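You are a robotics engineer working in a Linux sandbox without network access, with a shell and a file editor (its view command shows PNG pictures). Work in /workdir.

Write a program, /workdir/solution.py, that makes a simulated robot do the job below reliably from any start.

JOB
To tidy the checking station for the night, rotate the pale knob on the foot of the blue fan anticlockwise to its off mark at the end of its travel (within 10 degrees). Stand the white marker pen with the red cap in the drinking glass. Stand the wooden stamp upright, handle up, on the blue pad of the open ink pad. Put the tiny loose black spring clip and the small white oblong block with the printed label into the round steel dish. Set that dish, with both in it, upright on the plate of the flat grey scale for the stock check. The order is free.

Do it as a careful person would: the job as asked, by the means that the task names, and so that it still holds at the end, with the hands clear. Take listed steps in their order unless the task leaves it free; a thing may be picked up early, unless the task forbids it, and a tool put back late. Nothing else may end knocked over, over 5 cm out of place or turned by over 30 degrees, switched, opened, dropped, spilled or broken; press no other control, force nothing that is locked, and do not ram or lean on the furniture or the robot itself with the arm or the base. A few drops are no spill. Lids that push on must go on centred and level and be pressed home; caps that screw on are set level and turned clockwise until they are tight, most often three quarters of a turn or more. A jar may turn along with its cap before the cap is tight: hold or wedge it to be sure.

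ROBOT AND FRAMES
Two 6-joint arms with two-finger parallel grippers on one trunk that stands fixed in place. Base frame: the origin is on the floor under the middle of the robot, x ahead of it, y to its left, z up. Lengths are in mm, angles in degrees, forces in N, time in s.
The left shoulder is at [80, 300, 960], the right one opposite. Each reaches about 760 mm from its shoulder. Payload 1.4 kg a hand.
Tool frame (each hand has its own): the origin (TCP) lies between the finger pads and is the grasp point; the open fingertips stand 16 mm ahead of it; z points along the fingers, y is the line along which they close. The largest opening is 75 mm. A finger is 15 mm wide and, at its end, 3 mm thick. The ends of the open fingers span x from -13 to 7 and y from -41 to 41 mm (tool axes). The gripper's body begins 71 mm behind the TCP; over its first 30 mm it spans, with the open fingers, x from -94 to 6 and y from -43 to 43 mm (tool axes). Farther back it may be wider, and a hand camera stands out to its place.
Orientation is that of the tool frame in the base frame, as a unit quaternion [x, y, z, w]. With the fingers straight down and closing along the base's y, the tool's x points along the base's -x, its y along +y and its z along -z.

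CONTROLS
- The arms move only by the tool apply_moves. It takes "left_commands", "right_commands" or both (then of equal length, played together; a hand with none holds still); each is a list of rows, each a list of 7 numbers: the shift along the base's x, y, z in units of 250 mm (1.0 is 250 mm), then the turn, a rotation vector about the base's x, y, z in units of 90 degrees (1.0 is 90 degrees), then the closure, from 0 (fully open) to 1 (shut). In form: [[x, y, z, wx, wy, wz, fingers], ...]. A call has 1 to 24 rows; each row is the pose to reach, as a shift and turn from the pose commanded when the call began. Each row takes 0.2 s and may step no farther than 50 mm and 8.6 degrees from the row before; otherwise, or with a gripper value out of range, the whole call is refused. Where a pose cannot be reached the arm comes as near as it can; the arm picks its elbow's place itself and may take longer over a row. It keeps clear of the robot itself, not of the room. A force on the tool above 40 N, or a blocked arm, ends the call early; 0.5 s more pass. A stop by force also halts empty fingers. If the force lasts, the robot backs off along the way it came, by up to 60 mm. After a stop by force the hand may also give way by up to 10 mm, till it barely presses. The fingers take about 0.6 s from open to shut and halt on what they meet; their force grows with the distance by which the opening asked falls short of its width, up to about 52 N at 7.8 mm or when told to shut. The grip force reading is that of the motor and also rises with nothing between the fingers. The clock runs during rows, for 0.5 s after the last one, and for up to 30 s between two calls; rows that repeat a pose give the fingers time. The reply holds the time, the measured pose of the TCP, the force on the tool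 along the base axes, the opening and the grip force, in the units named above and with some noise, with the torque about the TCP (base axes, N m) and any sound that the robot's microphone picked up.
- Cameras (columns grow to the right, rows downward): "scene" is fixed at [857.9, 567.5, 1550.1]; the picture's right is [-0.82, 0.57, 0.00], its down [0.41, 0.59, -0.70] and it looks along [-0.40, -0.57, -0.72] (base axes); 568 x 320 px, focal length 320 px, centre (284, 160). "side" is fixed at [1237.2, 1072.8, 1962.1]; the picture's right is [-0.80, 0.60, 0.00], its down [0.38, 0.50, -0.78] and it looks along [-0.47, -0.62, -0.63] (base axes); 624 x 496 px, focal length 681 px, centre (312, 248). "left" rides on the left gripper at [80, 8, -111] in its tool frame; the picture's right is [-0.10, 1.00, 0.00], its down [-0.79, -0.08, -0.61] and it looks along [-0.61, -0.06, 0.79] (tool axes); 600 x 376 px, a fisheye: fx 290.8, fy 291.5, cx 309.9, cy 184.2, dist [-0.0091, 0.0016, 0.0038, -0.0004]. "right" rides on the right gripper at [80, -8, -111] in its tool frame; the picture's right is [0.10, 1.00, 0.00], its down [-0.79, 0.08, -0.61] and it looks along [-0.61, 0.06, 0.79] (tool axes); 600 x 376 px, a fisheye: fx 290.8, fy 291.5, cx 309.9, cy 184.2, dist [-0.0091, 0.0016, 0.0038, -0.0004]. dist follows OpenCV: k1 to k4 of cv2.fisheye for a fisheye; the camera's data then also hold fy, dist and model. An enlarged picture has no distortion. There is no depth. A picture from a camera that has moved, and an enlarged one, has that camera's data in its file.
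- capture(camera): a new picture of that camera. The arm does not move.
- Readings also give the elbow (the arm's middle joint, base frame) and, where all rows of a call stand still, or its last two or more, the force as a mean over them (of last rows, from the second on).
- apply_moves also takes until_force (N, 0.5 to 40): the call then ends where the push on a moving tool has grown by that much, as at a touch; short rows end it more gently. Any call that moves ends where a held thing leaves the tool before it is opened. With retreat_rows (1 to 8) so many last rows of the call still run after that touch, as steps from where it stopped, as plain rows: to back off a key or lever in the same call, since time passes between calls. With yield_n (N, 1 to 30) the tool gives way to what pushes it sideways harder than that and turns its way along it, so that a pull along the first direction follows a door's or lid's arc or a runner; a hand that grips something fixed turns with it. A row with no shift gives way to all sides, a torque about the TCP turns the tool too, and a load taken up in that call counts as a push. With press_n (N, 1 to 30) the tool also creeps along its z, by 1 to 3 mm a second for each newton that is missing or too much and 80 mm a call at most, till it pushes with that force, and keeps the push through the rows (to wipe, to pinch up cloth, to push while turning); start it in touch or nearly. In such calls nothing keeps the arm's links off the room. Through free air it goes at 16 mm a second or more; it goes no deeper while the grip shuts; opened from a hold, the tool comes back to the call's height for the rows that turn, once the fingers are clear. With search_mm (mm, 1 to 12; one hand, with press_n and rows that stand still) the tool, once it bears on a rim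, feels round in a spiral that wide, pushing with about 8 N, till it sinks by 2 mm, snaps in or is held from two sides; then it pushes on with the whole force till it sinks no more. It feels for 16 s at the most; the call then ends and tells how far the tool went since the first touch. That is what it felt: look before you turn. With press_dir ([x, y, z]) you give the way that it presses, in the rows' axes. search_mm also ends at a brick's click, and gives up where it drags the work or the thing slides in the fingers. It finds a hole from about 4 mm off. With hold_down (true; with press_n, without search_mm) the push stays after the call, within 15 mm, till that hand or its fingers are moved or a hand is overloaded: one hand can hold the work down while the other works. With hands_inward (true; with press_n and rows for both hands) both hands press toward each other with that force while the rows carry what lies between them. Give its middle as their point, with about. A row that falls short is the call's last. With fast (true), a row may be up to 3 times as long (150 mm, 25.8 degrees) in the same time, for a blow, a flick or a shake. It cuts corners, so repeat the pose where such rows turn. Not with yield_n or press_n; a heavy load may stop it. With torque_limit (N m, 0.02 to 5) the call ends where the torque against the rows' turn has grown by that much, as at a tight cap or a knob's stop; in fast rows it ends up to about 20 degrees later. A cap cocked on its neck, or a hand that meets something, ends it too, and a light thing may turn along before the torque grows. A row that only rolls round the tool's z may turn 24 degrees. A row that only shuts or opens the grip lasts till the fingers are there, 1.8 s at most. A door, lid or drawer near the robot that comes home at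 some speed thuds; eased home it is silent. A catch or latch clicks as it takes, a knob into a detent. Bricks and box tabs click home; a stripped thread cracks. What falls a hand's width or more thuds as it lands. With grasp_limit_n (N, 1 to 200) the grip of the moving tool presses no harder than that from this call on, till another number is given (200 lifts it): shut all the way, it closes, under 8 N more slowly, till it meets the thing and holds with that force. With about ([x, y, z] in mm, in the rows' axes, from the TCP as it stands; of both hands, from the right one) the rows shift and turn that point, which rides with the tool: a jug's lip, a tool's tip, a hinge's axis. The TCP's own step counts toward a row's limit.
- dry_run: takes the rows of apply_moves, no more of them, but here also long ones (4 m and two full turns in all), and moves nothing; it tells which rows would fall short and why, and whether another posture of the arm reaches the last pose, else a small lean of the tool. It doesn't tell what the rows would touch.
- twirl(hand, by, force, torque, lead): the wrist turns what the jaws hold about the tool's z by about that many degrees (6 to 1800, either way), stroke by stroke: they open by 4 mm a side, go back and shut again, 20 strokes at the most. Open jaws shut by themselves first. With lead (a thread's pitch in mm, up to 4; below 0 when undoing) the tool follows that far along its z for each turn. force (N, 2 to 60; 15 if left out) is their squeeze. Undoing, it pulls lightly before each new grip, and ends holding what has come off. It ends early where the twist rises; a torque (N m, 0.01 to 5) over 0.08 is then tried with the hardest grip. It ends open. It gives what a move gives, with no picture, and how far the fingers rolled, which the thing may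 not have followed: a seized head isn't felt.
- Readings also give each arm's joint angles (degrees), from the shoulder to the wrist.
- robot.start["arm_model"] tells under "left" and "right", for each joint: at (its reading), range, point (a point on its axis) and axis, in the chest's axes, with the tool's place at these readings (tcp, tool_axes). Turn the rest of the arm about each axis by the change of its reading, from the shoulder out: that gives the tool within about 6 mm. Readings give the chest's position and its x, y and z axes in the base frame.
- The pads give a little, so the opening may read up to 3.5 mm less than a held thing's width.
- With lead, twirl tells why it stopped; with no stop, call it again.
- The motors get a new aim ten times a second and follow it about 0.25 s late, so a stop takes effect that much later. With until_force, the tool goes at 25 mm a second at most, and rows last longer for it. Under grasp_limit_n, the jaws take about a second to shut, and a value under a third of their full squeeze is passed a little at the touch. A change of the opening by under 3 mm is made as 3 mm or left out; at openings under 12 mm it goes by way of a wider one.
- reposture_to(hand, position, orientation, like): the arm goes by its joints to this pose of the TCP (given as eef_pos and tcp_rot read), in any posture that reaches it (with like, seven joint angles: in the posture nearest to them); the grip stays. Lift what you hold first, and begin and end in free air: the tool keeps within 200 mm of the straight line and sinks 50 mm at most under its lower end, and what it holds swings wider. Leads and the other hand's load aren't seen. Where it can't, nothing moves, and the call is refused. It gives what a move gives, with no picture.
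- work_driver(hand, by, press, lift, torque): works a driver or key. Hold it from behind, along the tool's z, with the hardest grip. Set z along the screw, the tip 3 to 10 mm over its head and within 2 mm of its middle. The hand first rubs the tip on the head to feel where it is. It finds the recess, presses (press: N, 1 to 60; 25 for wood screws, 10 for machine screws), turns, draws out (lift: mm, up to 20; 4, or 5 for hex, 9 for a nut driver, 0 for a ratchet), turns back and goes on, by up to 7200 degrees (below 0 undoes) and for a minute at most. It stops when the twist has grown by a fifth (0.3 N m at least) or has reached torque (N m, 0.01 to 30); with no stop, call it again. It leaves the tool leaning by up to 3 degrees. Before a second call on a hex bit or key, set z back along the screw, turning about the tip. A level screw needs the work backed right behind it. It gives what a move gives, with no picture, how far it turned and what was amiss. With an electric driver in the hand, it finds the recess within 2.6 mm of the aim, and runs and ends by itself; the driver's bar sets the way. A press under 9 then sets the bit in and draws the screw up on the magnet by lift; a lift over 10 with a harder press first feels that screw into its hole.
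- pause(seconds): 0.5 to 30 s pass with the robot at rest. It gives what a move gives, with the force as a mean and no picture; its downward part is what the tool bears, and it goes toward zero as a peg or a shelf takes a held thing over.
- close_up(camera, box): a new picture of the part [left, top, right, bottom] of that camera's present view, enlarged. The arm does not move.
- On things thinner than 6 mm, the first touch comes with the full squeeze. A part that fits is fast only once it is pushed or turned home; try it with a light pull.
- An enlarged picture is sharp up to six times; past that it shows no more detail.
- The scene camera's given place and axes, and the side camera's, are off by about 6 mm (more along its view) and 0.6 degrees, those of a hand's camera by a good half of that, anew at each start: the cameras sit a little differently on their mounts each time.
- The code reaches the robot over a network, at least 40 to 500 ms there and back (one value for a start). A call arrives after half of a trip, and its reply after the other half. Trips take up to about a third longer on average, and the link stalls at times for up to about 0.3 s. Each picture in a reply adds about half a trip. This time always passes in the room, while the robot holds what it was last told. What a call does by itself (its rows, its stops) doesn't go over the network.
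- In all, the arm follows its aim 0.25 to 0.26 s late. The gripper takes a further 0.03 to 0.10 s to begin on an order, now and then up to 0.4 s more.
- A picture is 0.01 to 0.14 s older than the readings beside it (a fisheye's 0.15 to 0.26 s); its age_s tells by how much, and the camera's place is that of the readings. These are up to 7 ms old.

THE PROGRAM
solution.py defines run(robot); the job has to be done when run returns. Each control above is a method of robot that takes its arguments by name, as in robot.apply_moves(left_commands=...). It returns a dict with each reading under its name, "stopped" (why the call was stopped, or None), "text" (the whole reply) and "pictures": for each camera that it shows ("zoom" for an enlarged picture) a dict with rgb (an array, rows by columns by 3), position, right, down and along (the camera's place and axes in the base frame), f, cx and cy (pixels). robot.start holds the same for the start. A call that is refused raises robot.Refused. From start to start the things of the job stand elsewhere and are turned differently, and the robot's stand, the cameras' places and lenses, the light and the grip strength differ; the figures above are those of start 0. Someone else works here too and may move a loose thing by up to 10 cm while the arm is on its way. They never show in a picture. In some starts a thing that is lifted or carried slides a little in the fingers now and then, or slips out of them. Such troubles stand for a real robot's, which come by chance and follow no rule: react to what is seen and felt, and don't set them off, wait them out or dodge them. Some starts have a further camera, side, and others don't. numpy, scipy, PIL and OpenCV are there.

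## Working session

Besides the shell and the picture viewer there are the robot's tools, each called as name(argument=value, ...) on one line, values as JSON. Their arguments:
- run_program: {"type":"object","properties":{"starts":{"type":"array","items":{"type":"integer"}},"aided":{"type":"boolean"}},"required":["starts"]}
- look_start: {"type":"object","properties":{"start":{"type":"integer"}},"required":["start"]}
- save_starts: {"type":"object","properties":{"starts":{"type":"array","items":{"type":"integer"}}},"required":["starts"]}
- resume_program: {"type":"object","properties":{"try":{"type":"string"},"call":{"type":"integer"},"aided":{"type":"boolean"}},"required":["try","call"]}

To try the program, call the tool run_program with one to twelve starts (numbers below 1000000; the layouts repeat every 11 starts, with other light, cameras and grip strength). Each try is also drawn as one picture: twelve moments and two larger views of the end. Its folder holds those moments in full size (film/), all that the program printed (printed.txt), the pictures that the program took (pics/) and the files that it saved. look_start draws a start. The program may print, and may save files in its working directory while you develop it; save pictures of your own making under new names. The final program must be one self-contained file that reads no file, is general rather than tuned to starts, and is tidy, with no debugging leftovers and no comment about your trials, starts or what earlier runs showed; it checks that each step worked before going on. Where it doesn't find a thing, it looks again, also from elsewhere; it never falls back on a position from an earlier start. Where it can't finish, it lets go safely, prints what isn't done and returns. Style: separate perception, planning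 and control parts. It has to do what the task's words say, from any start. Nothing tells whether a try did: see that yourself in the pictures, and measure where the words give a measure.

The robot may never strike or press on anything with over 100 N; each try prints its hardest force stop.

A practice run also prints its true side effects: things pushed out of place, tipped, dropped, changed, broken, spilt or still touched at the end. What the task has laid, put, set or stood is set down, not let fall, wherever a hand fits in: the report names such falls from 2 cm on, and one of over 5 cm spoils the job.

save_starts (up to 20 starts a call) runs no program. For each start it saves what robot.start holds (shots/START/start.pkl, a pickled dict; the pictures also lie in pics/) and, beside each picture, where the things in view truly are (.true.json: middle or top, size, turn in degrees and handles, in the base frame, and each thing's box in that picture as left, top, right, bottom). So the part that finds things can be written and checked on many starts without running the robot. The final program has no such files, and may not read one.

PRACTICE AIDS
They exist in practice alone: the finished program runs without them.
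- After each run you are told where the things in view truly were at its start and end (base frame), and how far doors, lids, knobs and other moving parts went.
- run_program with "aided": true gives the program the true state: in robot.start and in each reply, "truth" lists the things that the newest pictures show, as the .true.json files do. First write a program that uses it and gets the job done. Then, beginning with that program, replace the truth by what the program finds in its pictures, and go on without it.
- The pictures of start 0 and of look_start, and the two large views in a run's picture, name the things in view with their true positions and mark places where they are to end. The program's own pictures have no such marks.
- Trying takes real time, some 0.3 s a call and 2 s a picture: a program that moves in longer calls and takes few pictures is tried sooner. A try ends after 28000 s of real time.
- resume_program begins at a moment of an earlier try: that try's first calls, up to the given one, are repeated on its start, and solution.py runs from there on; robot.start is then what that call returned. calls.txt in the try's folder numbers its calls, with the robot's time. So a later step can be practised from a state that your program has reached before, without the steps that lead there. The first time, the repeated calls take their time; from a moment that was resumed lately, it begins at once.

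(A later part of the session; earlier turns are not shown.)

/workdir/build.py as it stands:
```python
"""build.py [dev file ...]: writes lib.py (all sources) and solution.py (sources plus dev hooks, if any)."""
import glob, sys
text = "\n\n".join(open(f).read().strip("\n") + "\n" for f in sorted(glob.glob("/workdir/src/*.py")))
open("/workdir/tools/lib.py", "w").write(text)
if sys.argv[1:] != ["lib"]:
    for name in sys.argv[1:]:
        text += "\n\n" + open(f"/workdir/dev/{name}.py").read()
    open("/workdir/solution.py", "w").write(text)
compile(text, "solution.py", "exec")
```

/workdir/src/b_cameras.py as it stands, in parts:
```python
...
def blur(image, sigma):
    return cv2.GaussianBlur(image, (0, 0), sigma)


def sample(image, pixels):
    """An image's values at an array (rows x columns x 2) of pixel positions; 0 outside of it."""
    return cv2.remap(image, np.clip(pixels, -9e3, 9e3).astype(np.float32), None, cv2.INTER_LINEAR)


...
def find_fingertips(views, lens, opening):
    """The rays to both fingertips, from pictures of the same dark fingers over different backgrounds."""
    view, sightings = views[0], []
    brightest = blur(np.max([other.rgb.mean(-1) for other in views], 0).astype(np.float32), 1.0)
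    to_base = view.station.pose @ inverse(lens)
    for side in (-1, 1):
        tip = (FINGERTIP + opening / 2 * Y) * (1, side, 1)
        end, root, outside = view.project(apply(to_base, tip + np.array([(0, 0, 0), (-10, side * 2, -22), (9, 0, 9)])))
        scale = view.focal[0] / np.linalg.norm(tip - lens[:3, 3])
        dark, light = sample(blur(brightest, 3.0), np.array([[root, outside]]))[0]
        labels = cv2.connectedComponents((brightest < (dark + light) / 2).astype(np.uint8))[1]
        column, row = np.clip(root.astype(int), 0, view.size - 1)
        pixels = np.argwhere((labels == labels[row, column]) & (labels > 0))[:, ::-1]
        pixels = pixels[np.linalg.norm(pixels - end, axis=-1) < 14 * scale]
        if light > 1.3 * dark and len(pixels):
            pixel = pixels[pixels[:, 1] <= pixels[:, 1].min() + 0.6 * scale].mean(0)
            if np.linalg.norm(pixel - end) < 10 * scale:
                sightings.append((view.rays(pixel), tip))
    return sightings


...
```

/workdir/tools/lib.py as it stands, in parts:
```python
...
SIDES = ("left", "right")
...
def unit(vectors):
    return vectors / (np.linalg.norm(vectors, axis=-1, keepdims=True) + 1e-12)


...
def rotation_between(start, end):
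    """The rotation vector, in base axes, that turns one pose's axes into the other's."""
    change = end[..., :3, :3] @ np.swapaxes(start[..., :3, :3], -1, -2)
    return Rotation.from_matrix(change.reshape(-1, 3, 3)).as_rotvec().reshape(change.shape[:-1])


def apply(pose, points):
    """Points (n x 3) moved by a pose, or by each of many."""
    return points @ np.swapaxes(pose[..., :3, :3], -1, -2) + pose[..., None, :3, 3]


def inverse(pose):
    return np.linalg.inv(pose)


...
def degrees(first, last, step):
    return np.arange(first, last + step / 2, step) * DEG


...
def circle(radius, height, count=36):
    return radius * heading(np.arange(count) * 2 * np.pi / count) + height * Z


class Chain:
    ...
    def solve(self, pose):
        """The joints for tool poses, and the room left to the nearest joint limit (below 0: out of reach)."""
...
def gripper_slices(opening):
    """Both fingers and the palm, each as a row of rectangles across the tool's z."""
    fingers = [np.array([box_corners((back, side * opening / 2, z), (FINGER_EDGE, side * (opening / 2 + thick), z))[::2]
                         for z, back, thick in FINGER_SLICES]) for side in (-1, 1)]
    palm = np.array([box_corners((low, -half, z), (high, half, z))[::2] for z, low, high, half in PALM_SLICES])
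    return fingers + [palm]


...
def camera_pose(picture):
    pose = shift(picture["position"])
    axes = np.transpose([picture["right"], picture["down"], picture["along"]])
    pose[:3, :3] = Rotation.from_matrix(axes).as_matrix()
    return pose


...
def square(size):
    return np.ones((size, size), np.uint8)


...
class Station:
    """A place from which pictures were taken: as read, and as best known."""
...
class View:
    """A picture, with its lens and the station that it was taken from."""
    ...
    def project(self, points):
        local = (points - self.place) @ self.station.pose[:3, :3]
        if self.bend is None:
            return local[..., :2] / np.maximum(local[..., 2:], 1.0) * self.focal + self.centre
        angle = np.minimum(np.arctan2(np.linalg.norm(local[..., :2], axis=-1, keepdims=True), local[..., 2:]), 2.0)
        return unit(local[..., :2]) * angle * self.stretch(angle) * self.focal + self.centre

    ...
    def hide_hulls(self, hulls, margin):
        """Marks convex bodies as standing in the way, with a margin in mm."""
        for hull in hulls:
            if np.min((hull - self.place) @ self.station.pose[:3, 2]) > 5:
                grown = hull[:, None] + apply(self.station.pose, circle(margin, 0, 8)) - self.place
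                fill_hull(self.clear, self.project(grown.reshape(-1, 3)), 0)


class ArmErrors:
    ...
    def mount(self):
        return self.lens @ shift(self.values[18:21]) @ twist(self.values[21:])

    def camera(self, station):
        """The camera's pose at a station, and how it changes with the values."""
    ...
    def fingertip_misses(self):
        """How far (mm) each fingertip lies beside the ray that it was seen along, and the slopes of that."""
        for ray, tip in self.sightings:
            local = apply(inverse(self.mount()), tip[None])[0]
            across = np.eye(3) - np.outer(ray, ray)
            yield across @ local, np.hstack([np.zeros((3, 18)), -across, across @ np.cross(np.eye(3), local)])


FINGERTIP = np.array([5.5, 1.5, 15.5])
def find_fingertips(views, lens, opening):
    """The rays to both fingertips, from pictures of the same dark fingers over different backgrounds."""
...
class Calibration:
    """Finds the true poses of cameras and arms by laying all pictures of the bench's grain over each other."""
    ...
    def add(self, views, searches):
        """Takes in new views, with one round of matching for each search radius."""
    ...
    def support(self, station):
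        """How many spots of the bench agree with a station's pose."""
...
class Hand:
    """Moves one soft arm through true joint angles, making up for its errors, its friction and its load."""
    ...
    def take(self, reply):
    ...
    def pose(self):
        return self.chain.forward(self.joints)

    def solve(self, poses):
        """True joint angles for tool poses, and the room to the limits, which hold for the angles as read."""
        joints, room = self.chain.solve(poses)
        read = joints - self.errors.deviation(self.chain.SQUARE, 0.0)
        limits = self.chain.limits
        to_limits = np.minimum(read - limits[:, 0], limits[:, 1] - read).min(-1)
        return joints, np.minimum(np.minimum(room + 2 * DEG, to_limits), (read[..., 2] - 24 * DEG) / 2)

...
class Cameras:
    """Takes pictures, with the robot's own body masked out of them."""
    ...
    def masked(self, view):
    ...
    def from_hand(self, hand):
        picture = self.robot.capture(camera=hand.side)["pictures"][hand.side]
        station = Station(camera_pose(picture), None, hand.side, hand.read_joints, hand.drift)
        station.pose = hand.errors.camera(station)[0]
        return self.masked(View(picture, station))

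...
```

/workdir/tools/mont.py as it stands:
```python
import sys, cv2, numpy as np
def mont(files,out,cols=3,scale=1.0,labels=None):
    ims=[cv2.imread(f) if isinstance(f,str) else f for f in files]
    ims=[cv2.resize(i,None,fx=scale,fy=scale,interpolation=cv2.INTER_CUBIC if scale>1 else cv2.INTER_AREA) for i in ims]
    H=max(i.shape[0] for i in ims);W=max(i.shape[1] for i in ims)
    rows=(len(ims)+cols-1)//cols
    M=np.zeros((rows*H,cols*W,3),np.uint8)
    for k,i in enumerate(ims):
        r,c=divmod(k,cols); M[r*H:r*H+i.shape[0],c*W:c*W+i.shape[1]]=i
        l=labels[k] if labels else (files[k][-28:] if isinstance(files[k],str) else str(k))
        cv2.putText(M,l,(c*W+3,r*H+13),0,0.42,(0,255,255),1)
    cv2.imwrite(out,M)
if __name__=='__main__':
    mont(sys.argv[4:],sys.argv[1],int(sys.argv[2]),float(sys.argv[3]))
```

View /workdir/v/a.png

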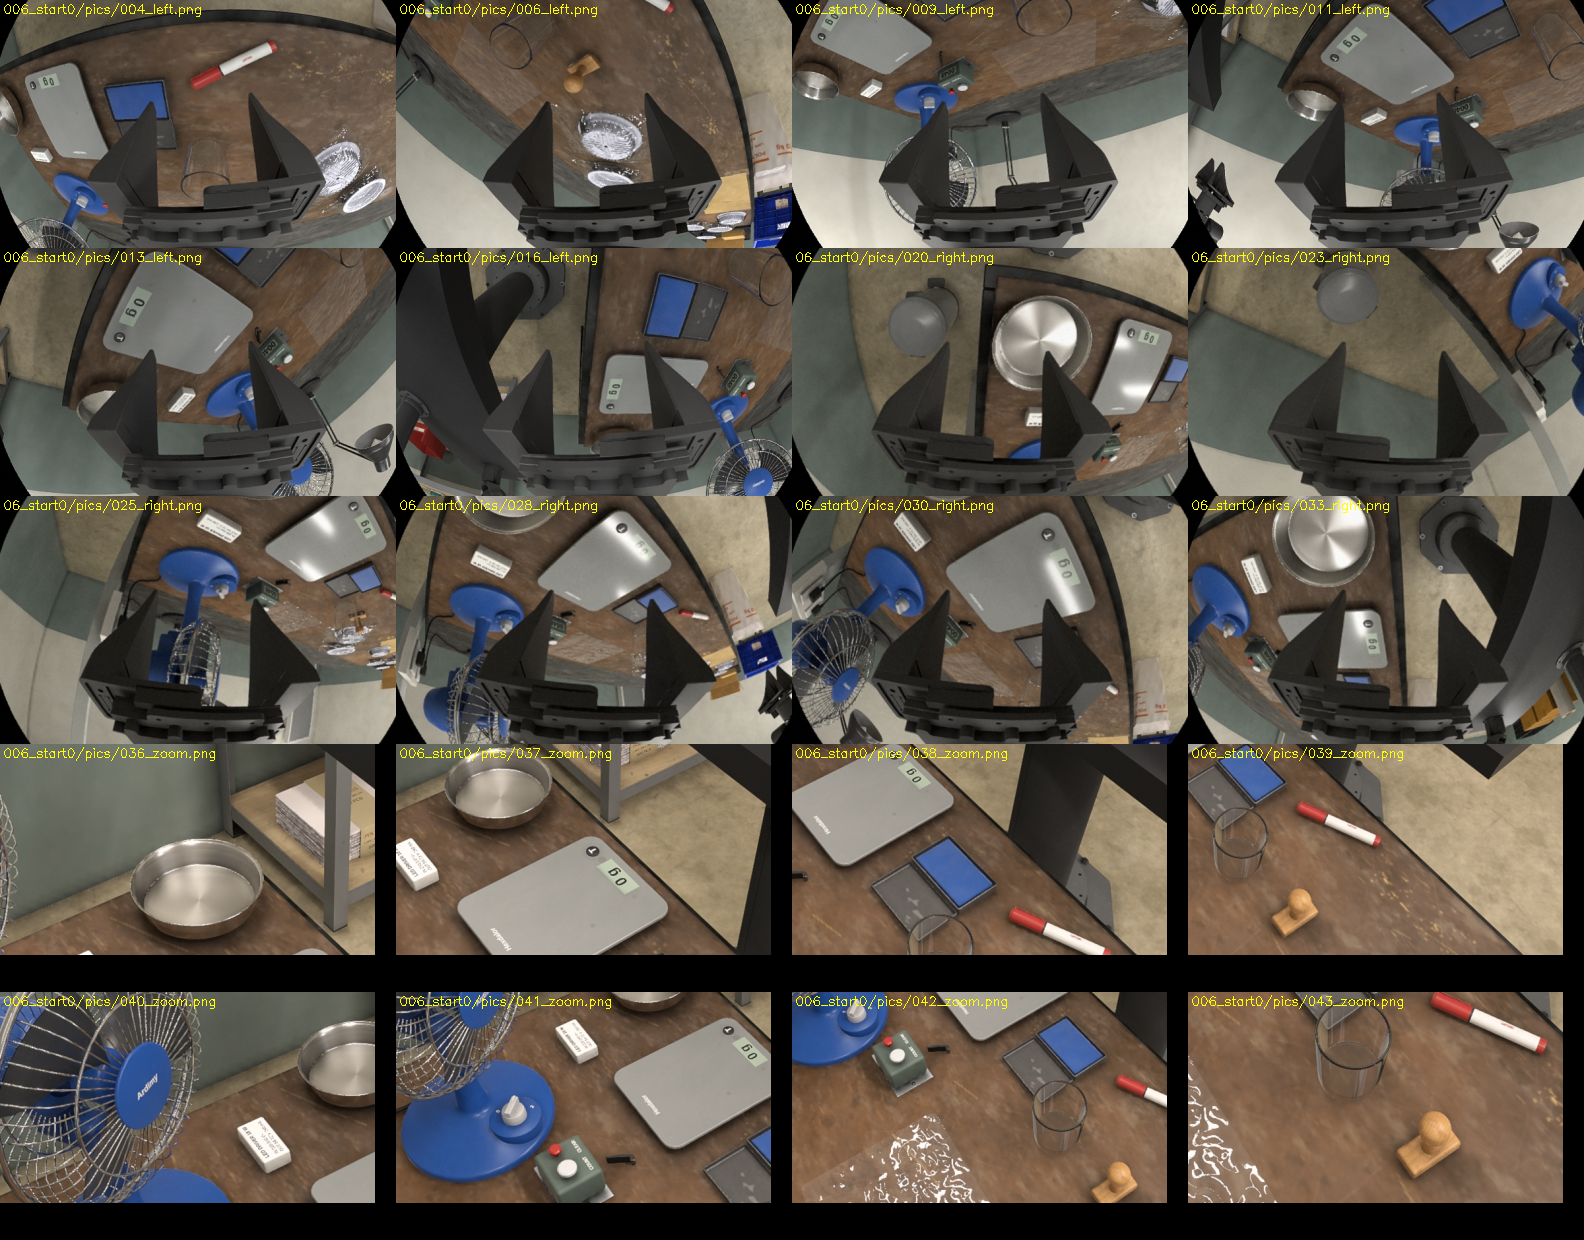

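```bash
cd /workdir; cat > tools/replay.py <<'E'
import sys,pickle,time; sys.path.insert(0,'/workdir/tools')
from lib import *
from mont import mont
np.set_printoptions(precision=2,suppress=True,linewidth=170)
def load(path):
    """hands, cameras, list of views of a recorded run (masks made as in the run)"""
    start,calls=pickle.load(open(path+'/log.pkl','rb'))
    class R: pass
    r=R(); r.start=start
    hands={s:Hand(r,s) for s in SIDES}; cams=Cameras(r,hands); views=[]; last={}
    for name,k,rep in calls:
        if name in('apply_moves','pause'):
            for s in SIDES:
                if s+'_commands' in k: hands[s].take(rep)
        elif name=='capture':
            r.capture=lambda camera: rep
            c=k['camera']
            if c=='scene': v=cams.overview=cams.masked(View(rep['pictures']['scene'],cams.overview.station))
            else: v=cams.from_hand(hands[c])
            last[c]=v; v.kind='full'; views.append(v)
        elif name=='close_up':
            c=k['camera']; v=cams.masked(View(rep['pictures']['zoom'],last.get(c,cams.overview).station)); v.kind='zoom'; views.append(v)
    return start,hands,cams,views
def truth_of(start):
    return {t['name']+(' top' if 'top' in t else ''):t for t in start['truth']}
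def bgr(v): return np.ascontiguousarray(v.rgb[...,::-1])
E
cat > /tmp/t3.py <<'E'
import sys; sys.path.insert(0,'/workdir/tools')
from replay import *
start,hands,cams,views=load(sys.argv[1])
for s,h in hands.items():
    h.errors.sightings=find_fingertips([v for v in views if v.station.side==s],h.lens,h.opening)
    print(s,[m for m,_ in h.errors.fingertip_misses()])
use=[v for v in views if v.station.side or v.kind=='zoom']
C=Calibration({s:h.errors for s,h in hands.items()})
for search in (40,12,4):
    t=time.time(); C.add(use,[search]); print(search,len(C.ties),round(time.time()-t,1),[C.support(s) for s in C.stations])
for s,h in hands.items():
    v=h.errors.values; print(s,np.degrees(v[:18]).reshape(3,6),v[18:21],np.degrees(v[21:]))
for st in C.stations:
    e=hands[st.side].errors.camera(st)[0] if st.side else st.read
    print(st.side,st.pose[:3,3]-e[:3,3],np.degrees(rotation_between(e,st.pose)),'| vs read',st.pose[:3,3]-st.read[:3,3],np.degrees(rotation_between(st.read,st.pose)))
ims=[cv2.addWeighted(bgr(v),.7,np.dstack([v.clear*255]*3).astype(np.uint8),.3,0) for v in use[:12:2]]
mont(ims,'v/a.png',3,.7)
E
python /tmp/t3.py runs/006_start0
```

```text
left [array([2.66, 0.81, 0.84])]
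right [array([-0.48, -0.15, -0.15]), array([-1.34, -0.57,  0.31])]
40 68 1.8 [np.int64(380), np.int64(514), np.int64(344), np.int64(347), np.int64(376), np.int64(377), np.int64(59), np.int64(180), np.int64(273), np.int64(352), np.int64(343), np.int64(338), np.int64(1271)]
12 76 3.1 [np.int64(532), np.int64(639), np.int64(453), np.int64(523), np.int64(566), np.int64(543), np.int64(79), np.int64(213), np.int64(344), np.int64(375), np.int64(428), np.int64(383), np.int64(2322)]
4 76 2.6 [np.int64(519), np.int64(640), np.int64(458), np.int64(515), np.int64(573), np.int64(542), np.int64(81), np.int64(210), np.int64(341), np.int64(383), np.int64(420), np.int64(388), np.int64(2358)]
left [[ 0.17 -0.68 -0.28 -4.33 -1.36  0.98]
 [ 0.    0.02  0.13  0.26 -0.01  0.11]
 [-0.11  0.    0.    0.01 -0.03 -0.05]] [ 2.67  1.74 -1.07] [0.25 0.08 0.2 ]
right [[-1.4  -0.78 -0.48 -1.43 -1.26 -0.33]
 [ 0.    0.04  0.18  0.23 -0.03  0.1 ]
 [-0.09  0.    0.    0.01 -0.05 -0.09]] [-1.02  0.44  0.76] [ 0.35  0.08 -0.19]
left [ 0.12  0.05 -0.02] [-0.1  -0.24  0.05] | vs read [ 8.35 -2.02 -7.44] [-1.12 -4.52  0.71]
left [ 0.24 -0.06  1.58] [-0.2  -0.07 -0.01] | vs read [8.05 0.94 1.44] [-0.41 -4.25  0.07]
left [ 0.06 -0.42  0.1 ] [-0.07 -0.08 -0.04] | vs read [10.3  -3.6   0.27] [-2.14 -3.7   0.04]
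left [ 0.03  0.32 -0.4 ] [ 0.17 -0.09  0.1 ] | vs read [ 9.41 -4.97 -2.85] [-2.61 -3.13  0.39]
left [-1.03  0.56 -1.51] [ 0.32 -0.03 -0.08] | vs read [ 5.19 -6.99 -5.79] [-3.53 -2.42  0.42]
left [-0.05 -0.01  0.07] [ 0.07  0.15 -0.  ] | vs read [ 7.08 -6.86 -3.91] [-2.87 -3.41  0.58]
right [1.37 0.48 0.79] [ 0.06 -0.18 -0.04] | vs read [ 3.3  -7.49 -2.24] [ 1.34 -1.4  -1.1 ]
right [0.13 0.71 0.64] [ 0.13 -0.09  0.01] | vs read [-0.05 -7.33  0.75] [ 0.86 -1.46 -0.32]
right [-0.05 -0.24 -0.08] [ 0.01 -0.09  0.14] | vs read [ 3.47 -8.18 -0.73] [ 0.87 -0.84 -0.38]
right [ 0.1  -1.02 -0.46] [-0.1  -0.04 -0.05] | vs read [ 5.58 -6.9  -2.04] [ 1.07 -0.74 -0.59]
right [-0.73 -0.83 -1.51] [-0.36  0.    0.14] | vs read [ 6.83 -6.72 -3.35] [ 0.95  0.07 -0.64]
right [-0.51  0.58  0.39] [-0.04  0.07 -0.23] | vs read [ 2.1  -3.43 -2.71] [ 1.35 -0.83 -1.09]
None [ 10.98 -13.97   0.33] [ 0.2  -0.68 -1.39] | vs read [ 10.98 -13.97   0.33] [ 0.2  -0.68 -1.39]
```

View /workdir/v/a.png

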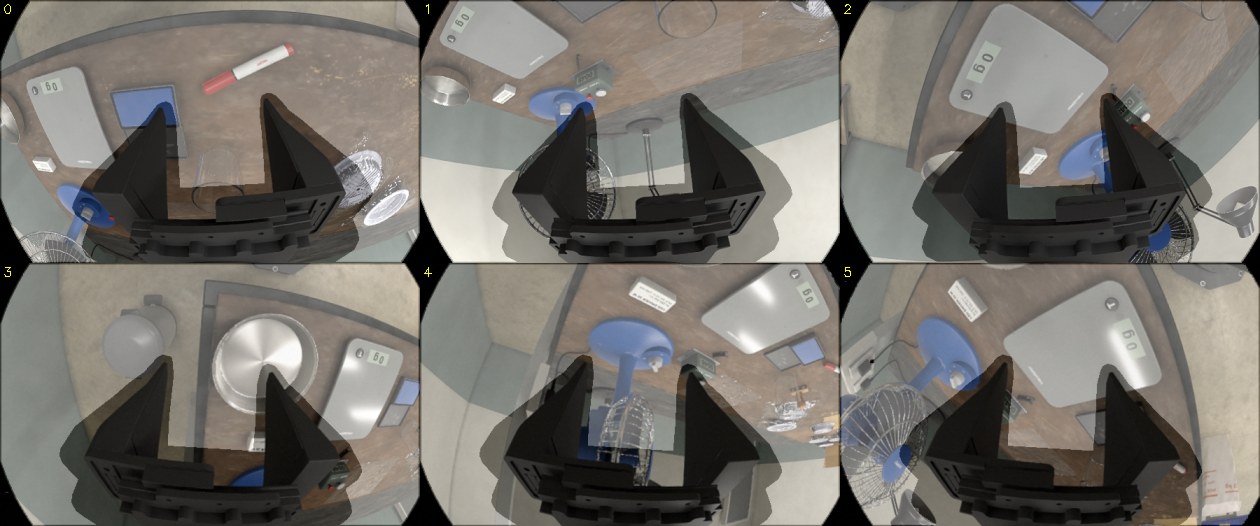

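```bash
cd /workdir; cat > /tmp/t4.py <<'E'
import sys; sys.path.insert(0,'/workdir/tools')
from replay import *
ims=[]
def show(views,h,w):
    br=np.max([o.rgb for o in views],0)[...,::-1]
    s=find_fingertips(views,h.lens,w); v=views[0]
    im=cv2.resize(br[110:210,200:420].copy(),None,fx=4,fy=4,interpolation=cv2.INTER_CUBIC)
    f=lambda p: tuple(np.round((p-[200,110]+.5)*4-.5).astype(int))
    for side in (-1,1):
        tip=(FINGERTIP+w/2*Y)*(1,side,1); cv2.circle(im,f(v.project(apply(v.station.pose@inverse(h.lens),tip[None]))[0]),2,(0,0,255),-1)
    for ray,tip in s: cv2.circle(im,f(v.project(v.place+v.station.pose[:3,:3]@ray*100)),2,(0,255,0),-1)
    ims.append(im)
start,hands,cams,views=load('runs/006_start0')
for s,h in hands.items(): show([v for v in views if v.station.side==s],h,h.opening)
for n in (1,11):
    L=pickle.load(open(f'/workdir/runs/004_start{n}/log.pkl','rb'))
    class R: start=L['start']
    for s in SIDES:
        h=Hand(R,s); vs=[View(e['pic'],Station(None,camera_pose(e['pic']))) for e in L['hand'] if e['h']==s][:6]
        show(vs,h,75)
mont(ims,'v/a.png',2,.9)
E
python /tmp/t4.py
```

```text
(no output)
```

View /workdir/v/a.png

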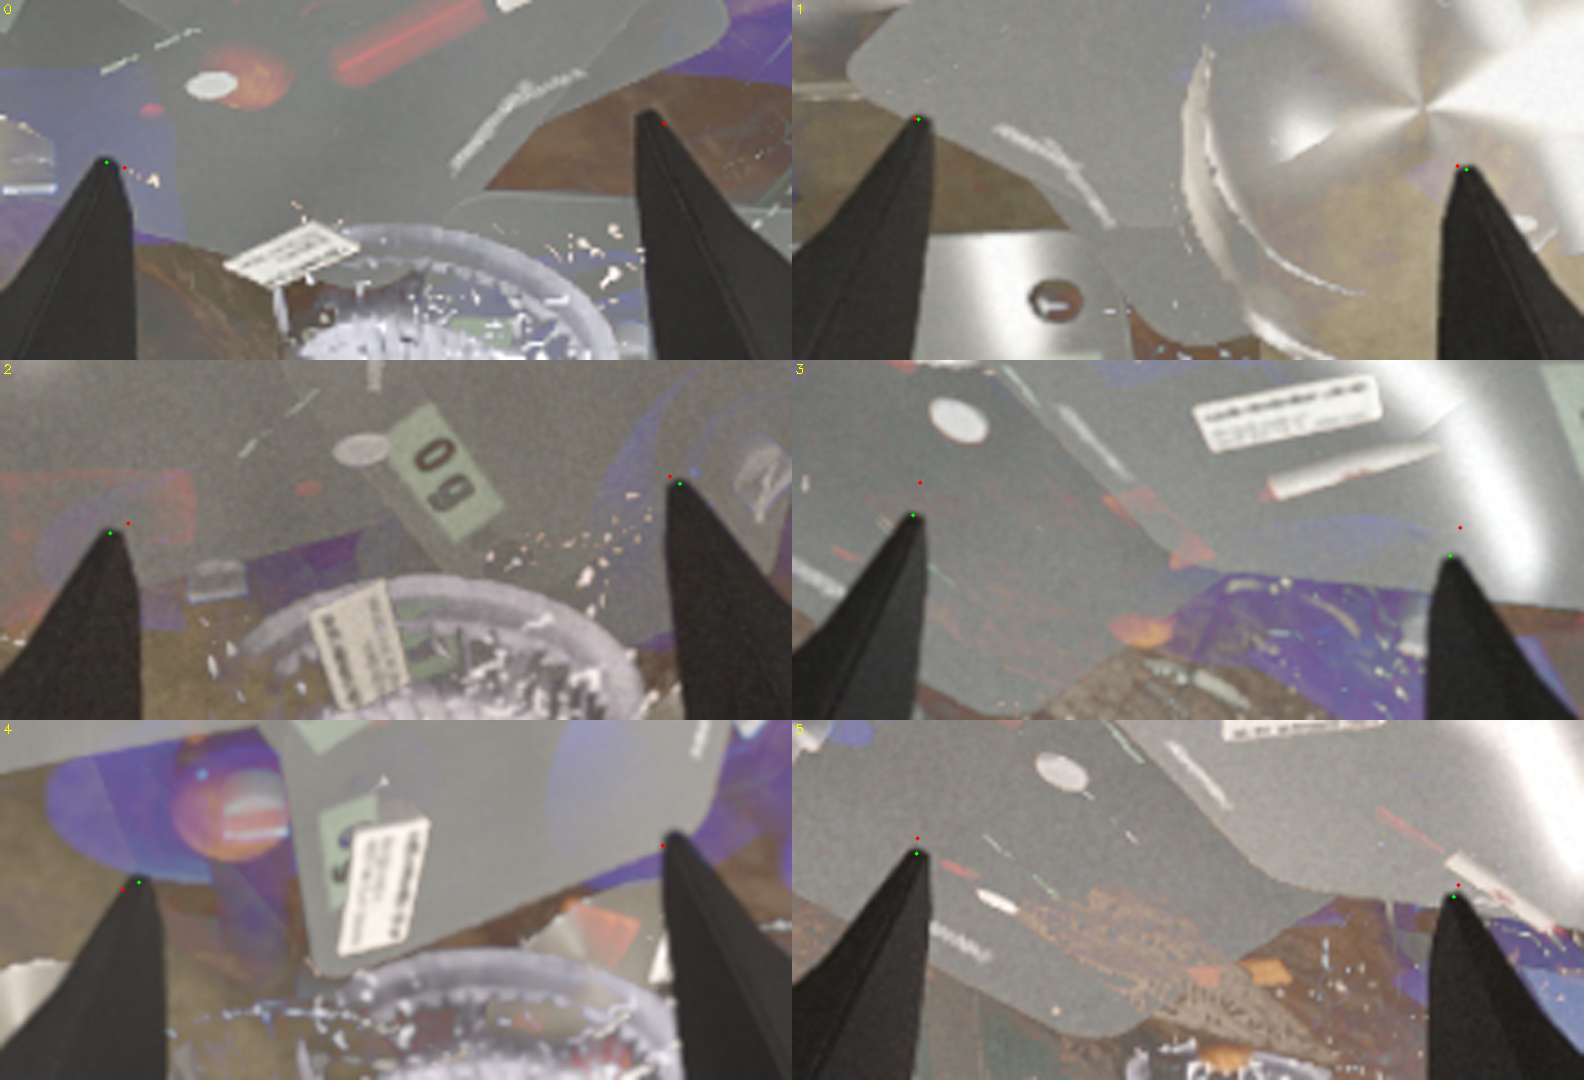

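```bash
cd /workdir; python - <<'E'
s=open('src/b_cameras.py').read()
old=s[s.index("        end, root, outside = view.project"):s.index("        labels = cv2.connectedComponents((brightest")]
new='''        around = np.array([(0, 0, 0), (-10, side * 2, -22), (9, 0, 9), (5, -12, 5), (5, 12, 5)])
        end, root, *outside = view.project(apply(to_base, tip + around))
        scale = view.focal[0] / np.linalg.norm(tip - lens[:3, 3])
        dark, *lights = sample(blur(brightest, 2.0), np.array([[root, *outside]]))[0]
        light = min(lights)
'''
s=s.replace(old,new)
open('src/b_cameras.py','w').write(s)
E
python build.py lib; cat > /tmp/t5.py <<'E'
import sys; sys.path.insert(0,'/workdir/tools')
from replay import *
out={}
for n in range(20):
    class R: start=pickle.load(open(f'/workdir/shots/{n}/start.pkl','rb'))
    for s in SIDES:
        h=Hand(R,s); p=R.start['pictures'][s]; v=View(p,Station(None,camera_pose(p)))
        h.errors.sightings=find_fingertips([v],h.lens,75)
        for (ray,tip),(m,_) in zip(h.errors.sightings,h.errors.fingertip_misses()): out.setdefault((s,int(np.sign(tip[1]))),[]).append(h.lens[:3,:3]@m)
for k,v in out.items(): print(k,len(v),np.median(v,0),np.mean(v,0),np.std(v,0))
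E
python /tmp/t5.py; python /tmp/t3.py runs/006_start0 | head -12
```

```text
('left', 1) 18 [-0.62 -0.75 -0.17] [-0.05 -0.7   0.25] [2.66 2.03 1.59]
('right', -1) 13 [0.65 0.24 0.69] [1.14 0.64 0.92] [1.81 1.76 1.36]
('right', 1) 16 [0.64 0.4  0.5 ] [0.73 0.11 0.48] [2.33 1.78 1.53]
('left', -1) 10 [-0.39 -0.51  0.05] [ 0.68 -1.58 -0.02] [1.96 3.17 1.68]
left [array([2.91, 0.8 , 0.92]), array([ 2.29,  1.12, -0.4 ])]
right [array([-0.39, -0.62, -0.19]), array([-1.59, -0.58,  0.38])]
40 68 2.1 [np.int64(381), np.int64(515), np.int64(342), np.int64(346), np.int64(373), np.int64(378), np.int64(59), np.int64(180), np.int64(272), np.int64(351), np.int64(343), np.int64(338), np.int64(1272)]
12 76 3.4 [np.int64(534), np.int64(650), np.int64(458), np.int64(529), np.int64(564), np.int64(546), np.int64(79), np.int64(210), np.int64(341), np.int64(363), np.int64(415), np.int64(375), np.int64(2314)]
4 76 2.9 [np.int64(518), np.int64(637), np.int64(453), np.int64(509), np.int64(572), np.int64(530), np.int64(80), np.int64(211), np.int64(346), np.int64(380), np.int64(420), np.int64(387), np.int64(2337)]
left [[ 0.13 -0.89 -0.35 -4.15 -1.34  0.88]
 [ 0.    0.02  0.15  0.28 -0.    0.11]
 [-0.12  0.    0.    0.01 -0.04 -0.04]] [2.34 1.47 0.29] [0.23 0.1  0.13]
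right [[-1.35 -0.84 -0.54 -1.35 -1.23 -0.5 ]
 [ 0.    0.04  0.18  0.24 -0.02  0.1 ]
 [-0.09  0.    0.    0.01 -0.05 -0.09]] [-0.83  0.11  1.19] [ 0.34 -0.04 -0.01]
left [ 0.11  0.08 -0.  ] [-0.09 -0.24  0.05] | vs read [ 8.16 -1.99 -7.47] [-1.12 -4.53  0.72]
```

```bash
cd /workdir; python tools/mont.py v/a.png 3 0.95 $(for i in 0 1 2 3 4 5 6 7 8 9 10 14; do echo shots/$i/pics/000_scene.png; done)
```

```text
(no output)
```

View /workdir/v/a.png

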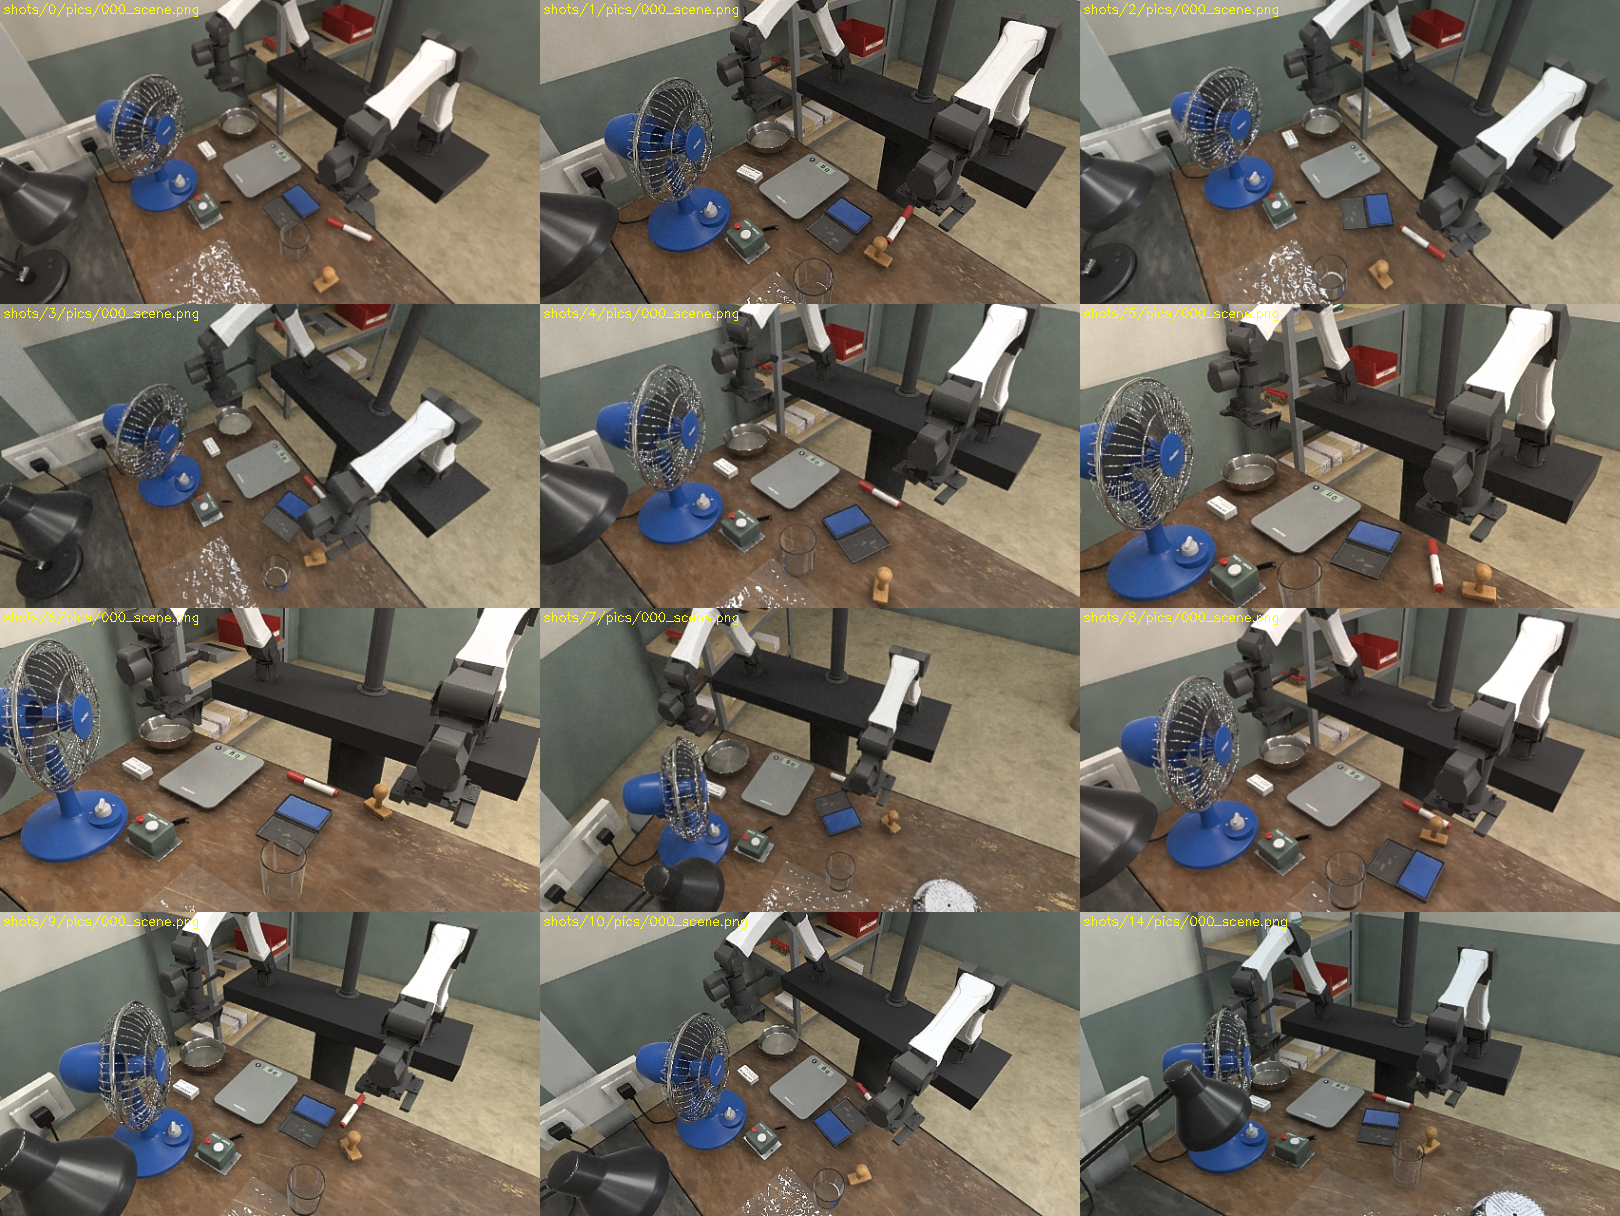

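```bash
cd /workdir; cat > /tmp/cal0.py <<'E'
import sys; sys.path.insert(0,'/workdir/tools')
from replay import *
start,hands,cams,views=load('runs/006_start0')
for s,h in hands.items():
    h.errors.sightings=find_fingertips([v for v in views if v.station.side==s],h.lens,h.opening)
use=[v for v in views if v.station.side or v.kind=='zoom']
C=Calibration({s:h.errors for s,h in hands.items()})
C.add(use,[40,12,4])
import json,glob
def pic(f):
    d=json.load(open(f[:-4]+'.json')); d['rgb']=cv2.imread(f)[...,::-1]; return d
print({k:v for k,v in pic('runs/005_start0/pics/013_right.png').items() if k!='rgb'})
extra={}
for n,side,name in ((13,'right','dish'),(17,'right','block'),(20,'right','dish2'),(25,'left','clip'),(29,'left','stamp'),(31,'left','glass'),(34,'left','pen')):
    h=hands[side]; p=pic(f'runs/005_start0/pics/{n:03d}_{side}.png'); read=camera_pose(p)
    st=Station(read,None,side,h.chain.solve(read@inverse(h.lens))[0],np.zeros(6)); st.pose=h.errors.camera(st)[0]
    v=View(p,st); v.hide_hulls([apply(st.pose@inverse(h.errors.mount()),np.vstack(pair)) for sl in gripper_slices(75) for pair in zip(sl,sl[1:])],2)
    z=View(pic(f'runs/005_start0/pics/{n+1:03d}_zoom.png'),st)
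    C.add([v],[6,3]); extra[name]=(v,z); print(name,C.support(st))
pickle.dump((start,use,extra),open('/tmp/cal0.pkl','wb'))
E
python /tmp/cal0.py
cat > /tmp/m1.py <<'E'
import sys; sys.path.insert(0,'/workdir/tools')
from replay import *
start,use,extra=pickle.load(open('/tmp/cal0.pkl','rb'))
def crop(v,c,half,px=500):
    """virtual pinhole crop, upright, with 10 mm ticks through the point c"""
    c=np.array(c,float); ray=unit(c-v.place); r=unit(np.cross(ray,Z)); d=np.cross(ray,r)
    g=np.linspace(-half,half,px); P=c+g[None,:,None]*r+g[:,None,None]*d
    im=cv2.remap(bgr(v),v.project(P).astype(np.float32),None,cv2.INTER_CUBIC)
    def pr(Q):
        q=Q-v.place; q=q*(np.linalg.norm(c-v.place)/(q@ray))[...,None]+v.place-c
        return np.stack([q@r,q@d],-1)/half*(px-1)/2+(px-1)/2
    return im,pr
def line(im,pr,P,col=(0,255,0),closed=True):
    for p in pr(np.array(P,float)): cv2.circle(im,tuple(np.round(p*16).astype(int)),12,col,-1,cv2.LINE_AA,4)
if __name__=='__main__':
  from scipy.optimize import least_squares
  ims=[]
  sc=[v for v in use if not v.station.side]
  for v in (extra['dish'][1],extra['dish2'][1],sc[0]):
    im,pr=crop(v,(439,-225,781),95)
    for r,z,col in((75,802,(0,255,0)),(60,760,(0,0,255)),(58,762,(255,0,0))): line(im,pr,circle(r,z,48)+[439,-225,0],col)
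    ims.append(im)
  for v in (extra['glass'][1],use[1],sc[7]):
    im,pr=crop(v,(580,290,806),75)
    for r,z,col in((40,852,(0,255,0)),(34,760,(0,0,255)),(32,775,(255,0,0))): line(im,pr,circle(r,z,32)+[580,290,0],col)
    ims.append(im)
  mont(ims,'v/a.png',3,1)
E
python /tmp/m1.py
```

```text
{'position': [321.7, -233.6, 1009.9], 'right': [-0.1052, 0.9944, -0.0071], 'down': [0.7857, 0.0875, 0.6124], 'along': [0.6095, 0.0588, -0.7906], 'f': 290.8, 'cx': 309.9, 'cy': 184.2, 'fy': 291.5, 'dist': [-0.0091, 0.0016, 0.0038, -0.0004], 'model': 'fisheye', 'age_s': 0.217}
dish 181
block 207
dish2 80
clip 535
stamp 471
glass 582
pen 640
```

View /workdir/v/a.png

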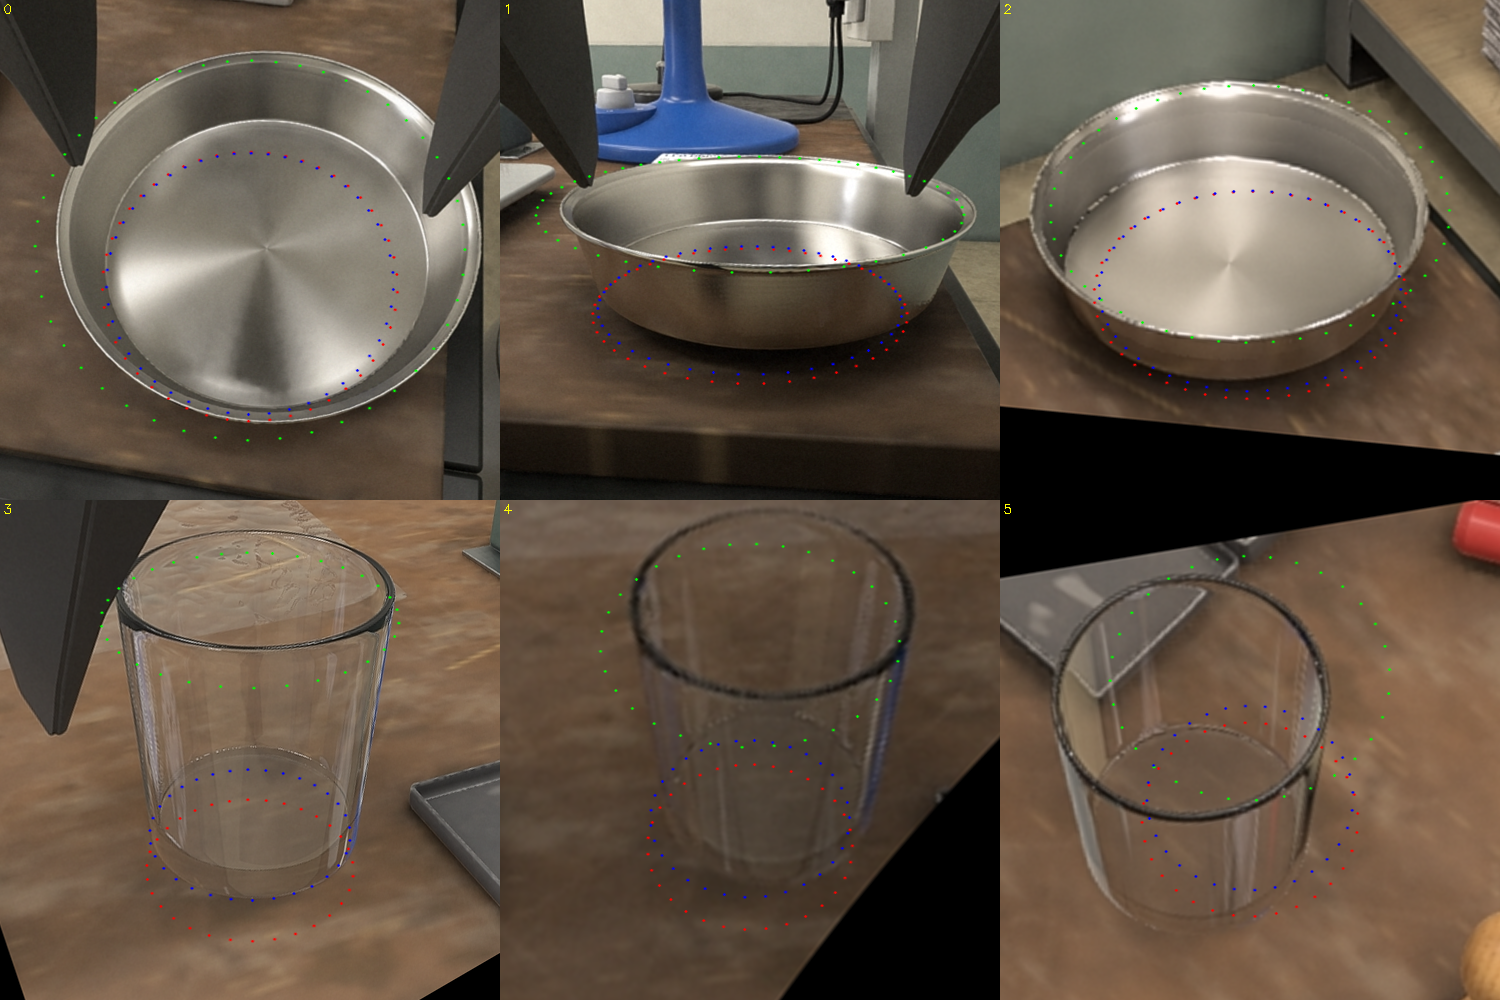

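```bash
cd /workdir; cat >> tools/replay.py <<'E'
def landmark_errors(views,T):
    """offset of a few coloured landmarks from the truth, median over views"""
    out={}
    marks={'pad':(T['ink pad top']['top'],75,lambda r,g,b:b>1.45*r),
           'block':(np.add(T['LED driver']['centre'],[0,0,4]),60,lambda r,g,b:(b>105)&(b>.75*r)),
           'tare':(T['check scale tare button']['centre'],28,lambda r,g,b:g<75)}
    if 'count key' in T: marks['key']=(np.add(T['count key']['centre'],[0,0,1]),32,lambda r,g,b:b>125)
    for n,(c,h,f) in marks.items():
        c=np.array(c,float); g=np.arange(-h,h+.1,.5); P=c+g[:,None,None]*X+g[None,:,None]*Y; res=[]
        for v in views:
            px=v.project(P)
            if sample(v.clear,px).min()<.9 or unit(v.place-c)[2]<.55: continue
            m=f(*cv2.split(sample(v.rgb,px).astype(float))).astype(np.uint8)
            m=cv2.morphologyEx(m,cv2.MORPH_CLOSE,square(9))
            k,lab,st,cen=cv2.connectedComponentsWithStats(m)
            if k<2: continue
            i=1+st[1:,4].argmax(); (u,w),_,_=cv2.minAreaRect(np.argwhere(lab==i).astype(np.float32)); res.append((u*.5-h,w*.5-h))
        if res: out[n]=(len(res),np.median(res,0).round(1))
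    return out
E
cat > /tmp/t6.py <<'E'
import sys; sys.path.insert(0,'/workdir/tools')
from replay import *
start,use,extra=pickle.load(open('/tmp/cal0.pkl','rb'))
print('006',landmark_errors(use,truth_of(start)))
for n in map(int,sys.argv[1:]):
    L=pickle.load(open(f'/workdir/runs/004_start{n}/log.pkl','rb'))
    class R: start=L['start']
    hands={s:Hand(R,s) for s in SIDES}; cams=Cameras(R,hands); views=[]
    for e in L['hand']:
        h=hands[e['h']]; s=e['h']
        h.take({s+'_eef_pos':e['p'],s+'_tcp_rot':Rotation.from_matrix(e['R']).as_quat(),s+'_width':75,s+'_contact_force':[0,0,0]})
        R.capture=lambda camera:{'pictures':{s:e['pic']}}
        views.append(cams.from_hand(h))
    for s,h in hands.items(): h.errors.sightings=find_fingertips([v for v in views if v.station.side==s][:8],h.lens,75)
    views+=[View(p,cams.overview.station) for c,p in L['fixed'][:6]]
    C=Calibration({s:h.errors for s,h in hands.items()}); C.add(views,[40,12,4])
    for s,h in hands.items():
        v=h.errors.values; print(s,np.degrees(v[:18]).reshape(3,6).round(2).tolist(),v[18:21],np.degrees(v[21:]))
    res=np.array([np.r_[st.pose[:3,3]-e[:3,3],np.degrees(rotation_between(e,st.pose))] for st in C.stations if st.side for e in [hands[st.side].errors.camera(st)[0]] if C.support(st)>100])
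    st=cams.overview.station
    print(len(res),res.std(0),'scene',st.pose[:3,3]-st.read[:3,3],np.degrees(rotation_between(st.read,st.pose)))
    print(n,landmark_errors(views,truth_of(L['start'])))
    pickle.dump(([(st,C.support(st)) for st in C.stations],{s:h.errors for s,h in hands.items()}),open(f'/tmp/st{n}.pkl','wb'))
E
time python /tmp/t6.py 0 1 11
```

```text
006 {'pad': (2, array([13.6, -5.5])), 'block': (4, array([ 7.6, -6.7])), 'tare': (11, array([-18.2,   0. ])), 'key': (2, array([ 11.3, -10.5]))}
left [[0.3, -0.19, -1.85, -3.67, -1.37, 0.67], [0.0, -0.0, 0.3, 0.11, 0.01, 0.14], [-0.14, -0.0, -0.0, -0.03, -0.11, -0.03]] [ 1.8   0.77 -0.23] [-0.05  0.32  0.08]
right [[-1.6, -0.58, -0.78, -0.68, -1.27, -0.16], [0.0, 0.07, 0.11, 0.23, 0.18, 0.09], [-0.12, -0.01, 0.01, -0.01, -0.03, 0.04]] [-1.26 -1.1   1.09] [-0.21  0.2  -0.66]
51 [0.4  0.49 0.99 0.22 0.21 0.1 ] scene [ 12.08 -15.78   1.  ] [ 0.21 -0.74 -1.49]
0 {'pad': (3, array([14.4, -6.8])), 'block': (10, array([ 9.9, -9. ])), 'tare': (20, array([-18.6,   0. ])), 'key': (6, array([ 11.7, -12.1]))}
left [[0.58, -0.68, -0.25, 0.34, -0.58, -2.95], [0.0, 0.02, 0.21, 0.24, -0.03, 0.13], [-0.09, -0.0, 0.0, -0.01, -0.1, -0.02]] [-0.   -2.39  6.53] [-0.24  0.1   0.35]
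right [[-0.93, -0.26, -0.24, 2.86, -0.35, -1.14], [0.0, 0.04, 0.14, 0.38, 0.2, 0.09], [-0.12, -0.01, 0.02, -0.02, -0.04, 0.01]] [ 0.3  -3.39 -1.43] [0.62 0.26 0.18]
52 [0.38 0.54 0.67 0.2  0.09 0.12] scene [ -2.56 -20.04   0.5 ] [-0.55 -0.75 -0.97]
1 {'pad': (8, array([-7.8, -5. ])), 'block': (7, array([-8.3, -7. ])), 'tare': (20, array([-11. ,  -4.3]))}
left [[0.27, -0.26, -1.96, -3.68, -1.36, 0.74], [0.0, 0.0, 0.31, 0.16, -0.01, 0.14], [-0.13, 0.0, -0.0, -0.02, -0.11, -0.03]] [-1.72  0.37 -1.92] [-0.22 -0.13 -0.  ]
right [[-1.61, -0.49, -0.76, -0.67, -1.22, -0.12], [0.0, 0.06, 0.07, 0.27, 0.16, 0.09], [-0.11, -0.01, 0.02, -0.01, -0.02, 0.02]] [ 0.84 -1.14 -1.67] [ 0.29 -0.13 -0.17]
49 [0.47 0.51 1.34 0.27 0.31 0.11] scene [ 20.94 -19.61   4.13] [ 0.11 -0.01 -0.82]
11 {'pad': (3, array([14.6, -7. ])), 'block': (9, array([ 7.5, -9.4])), 'tare': (20, array([-19.5,   0. ])), 'key': (6, array([ 11.9, -11.7]))}
real	1m22.937s
user	1m23.579s
sys	0m0.800s
```

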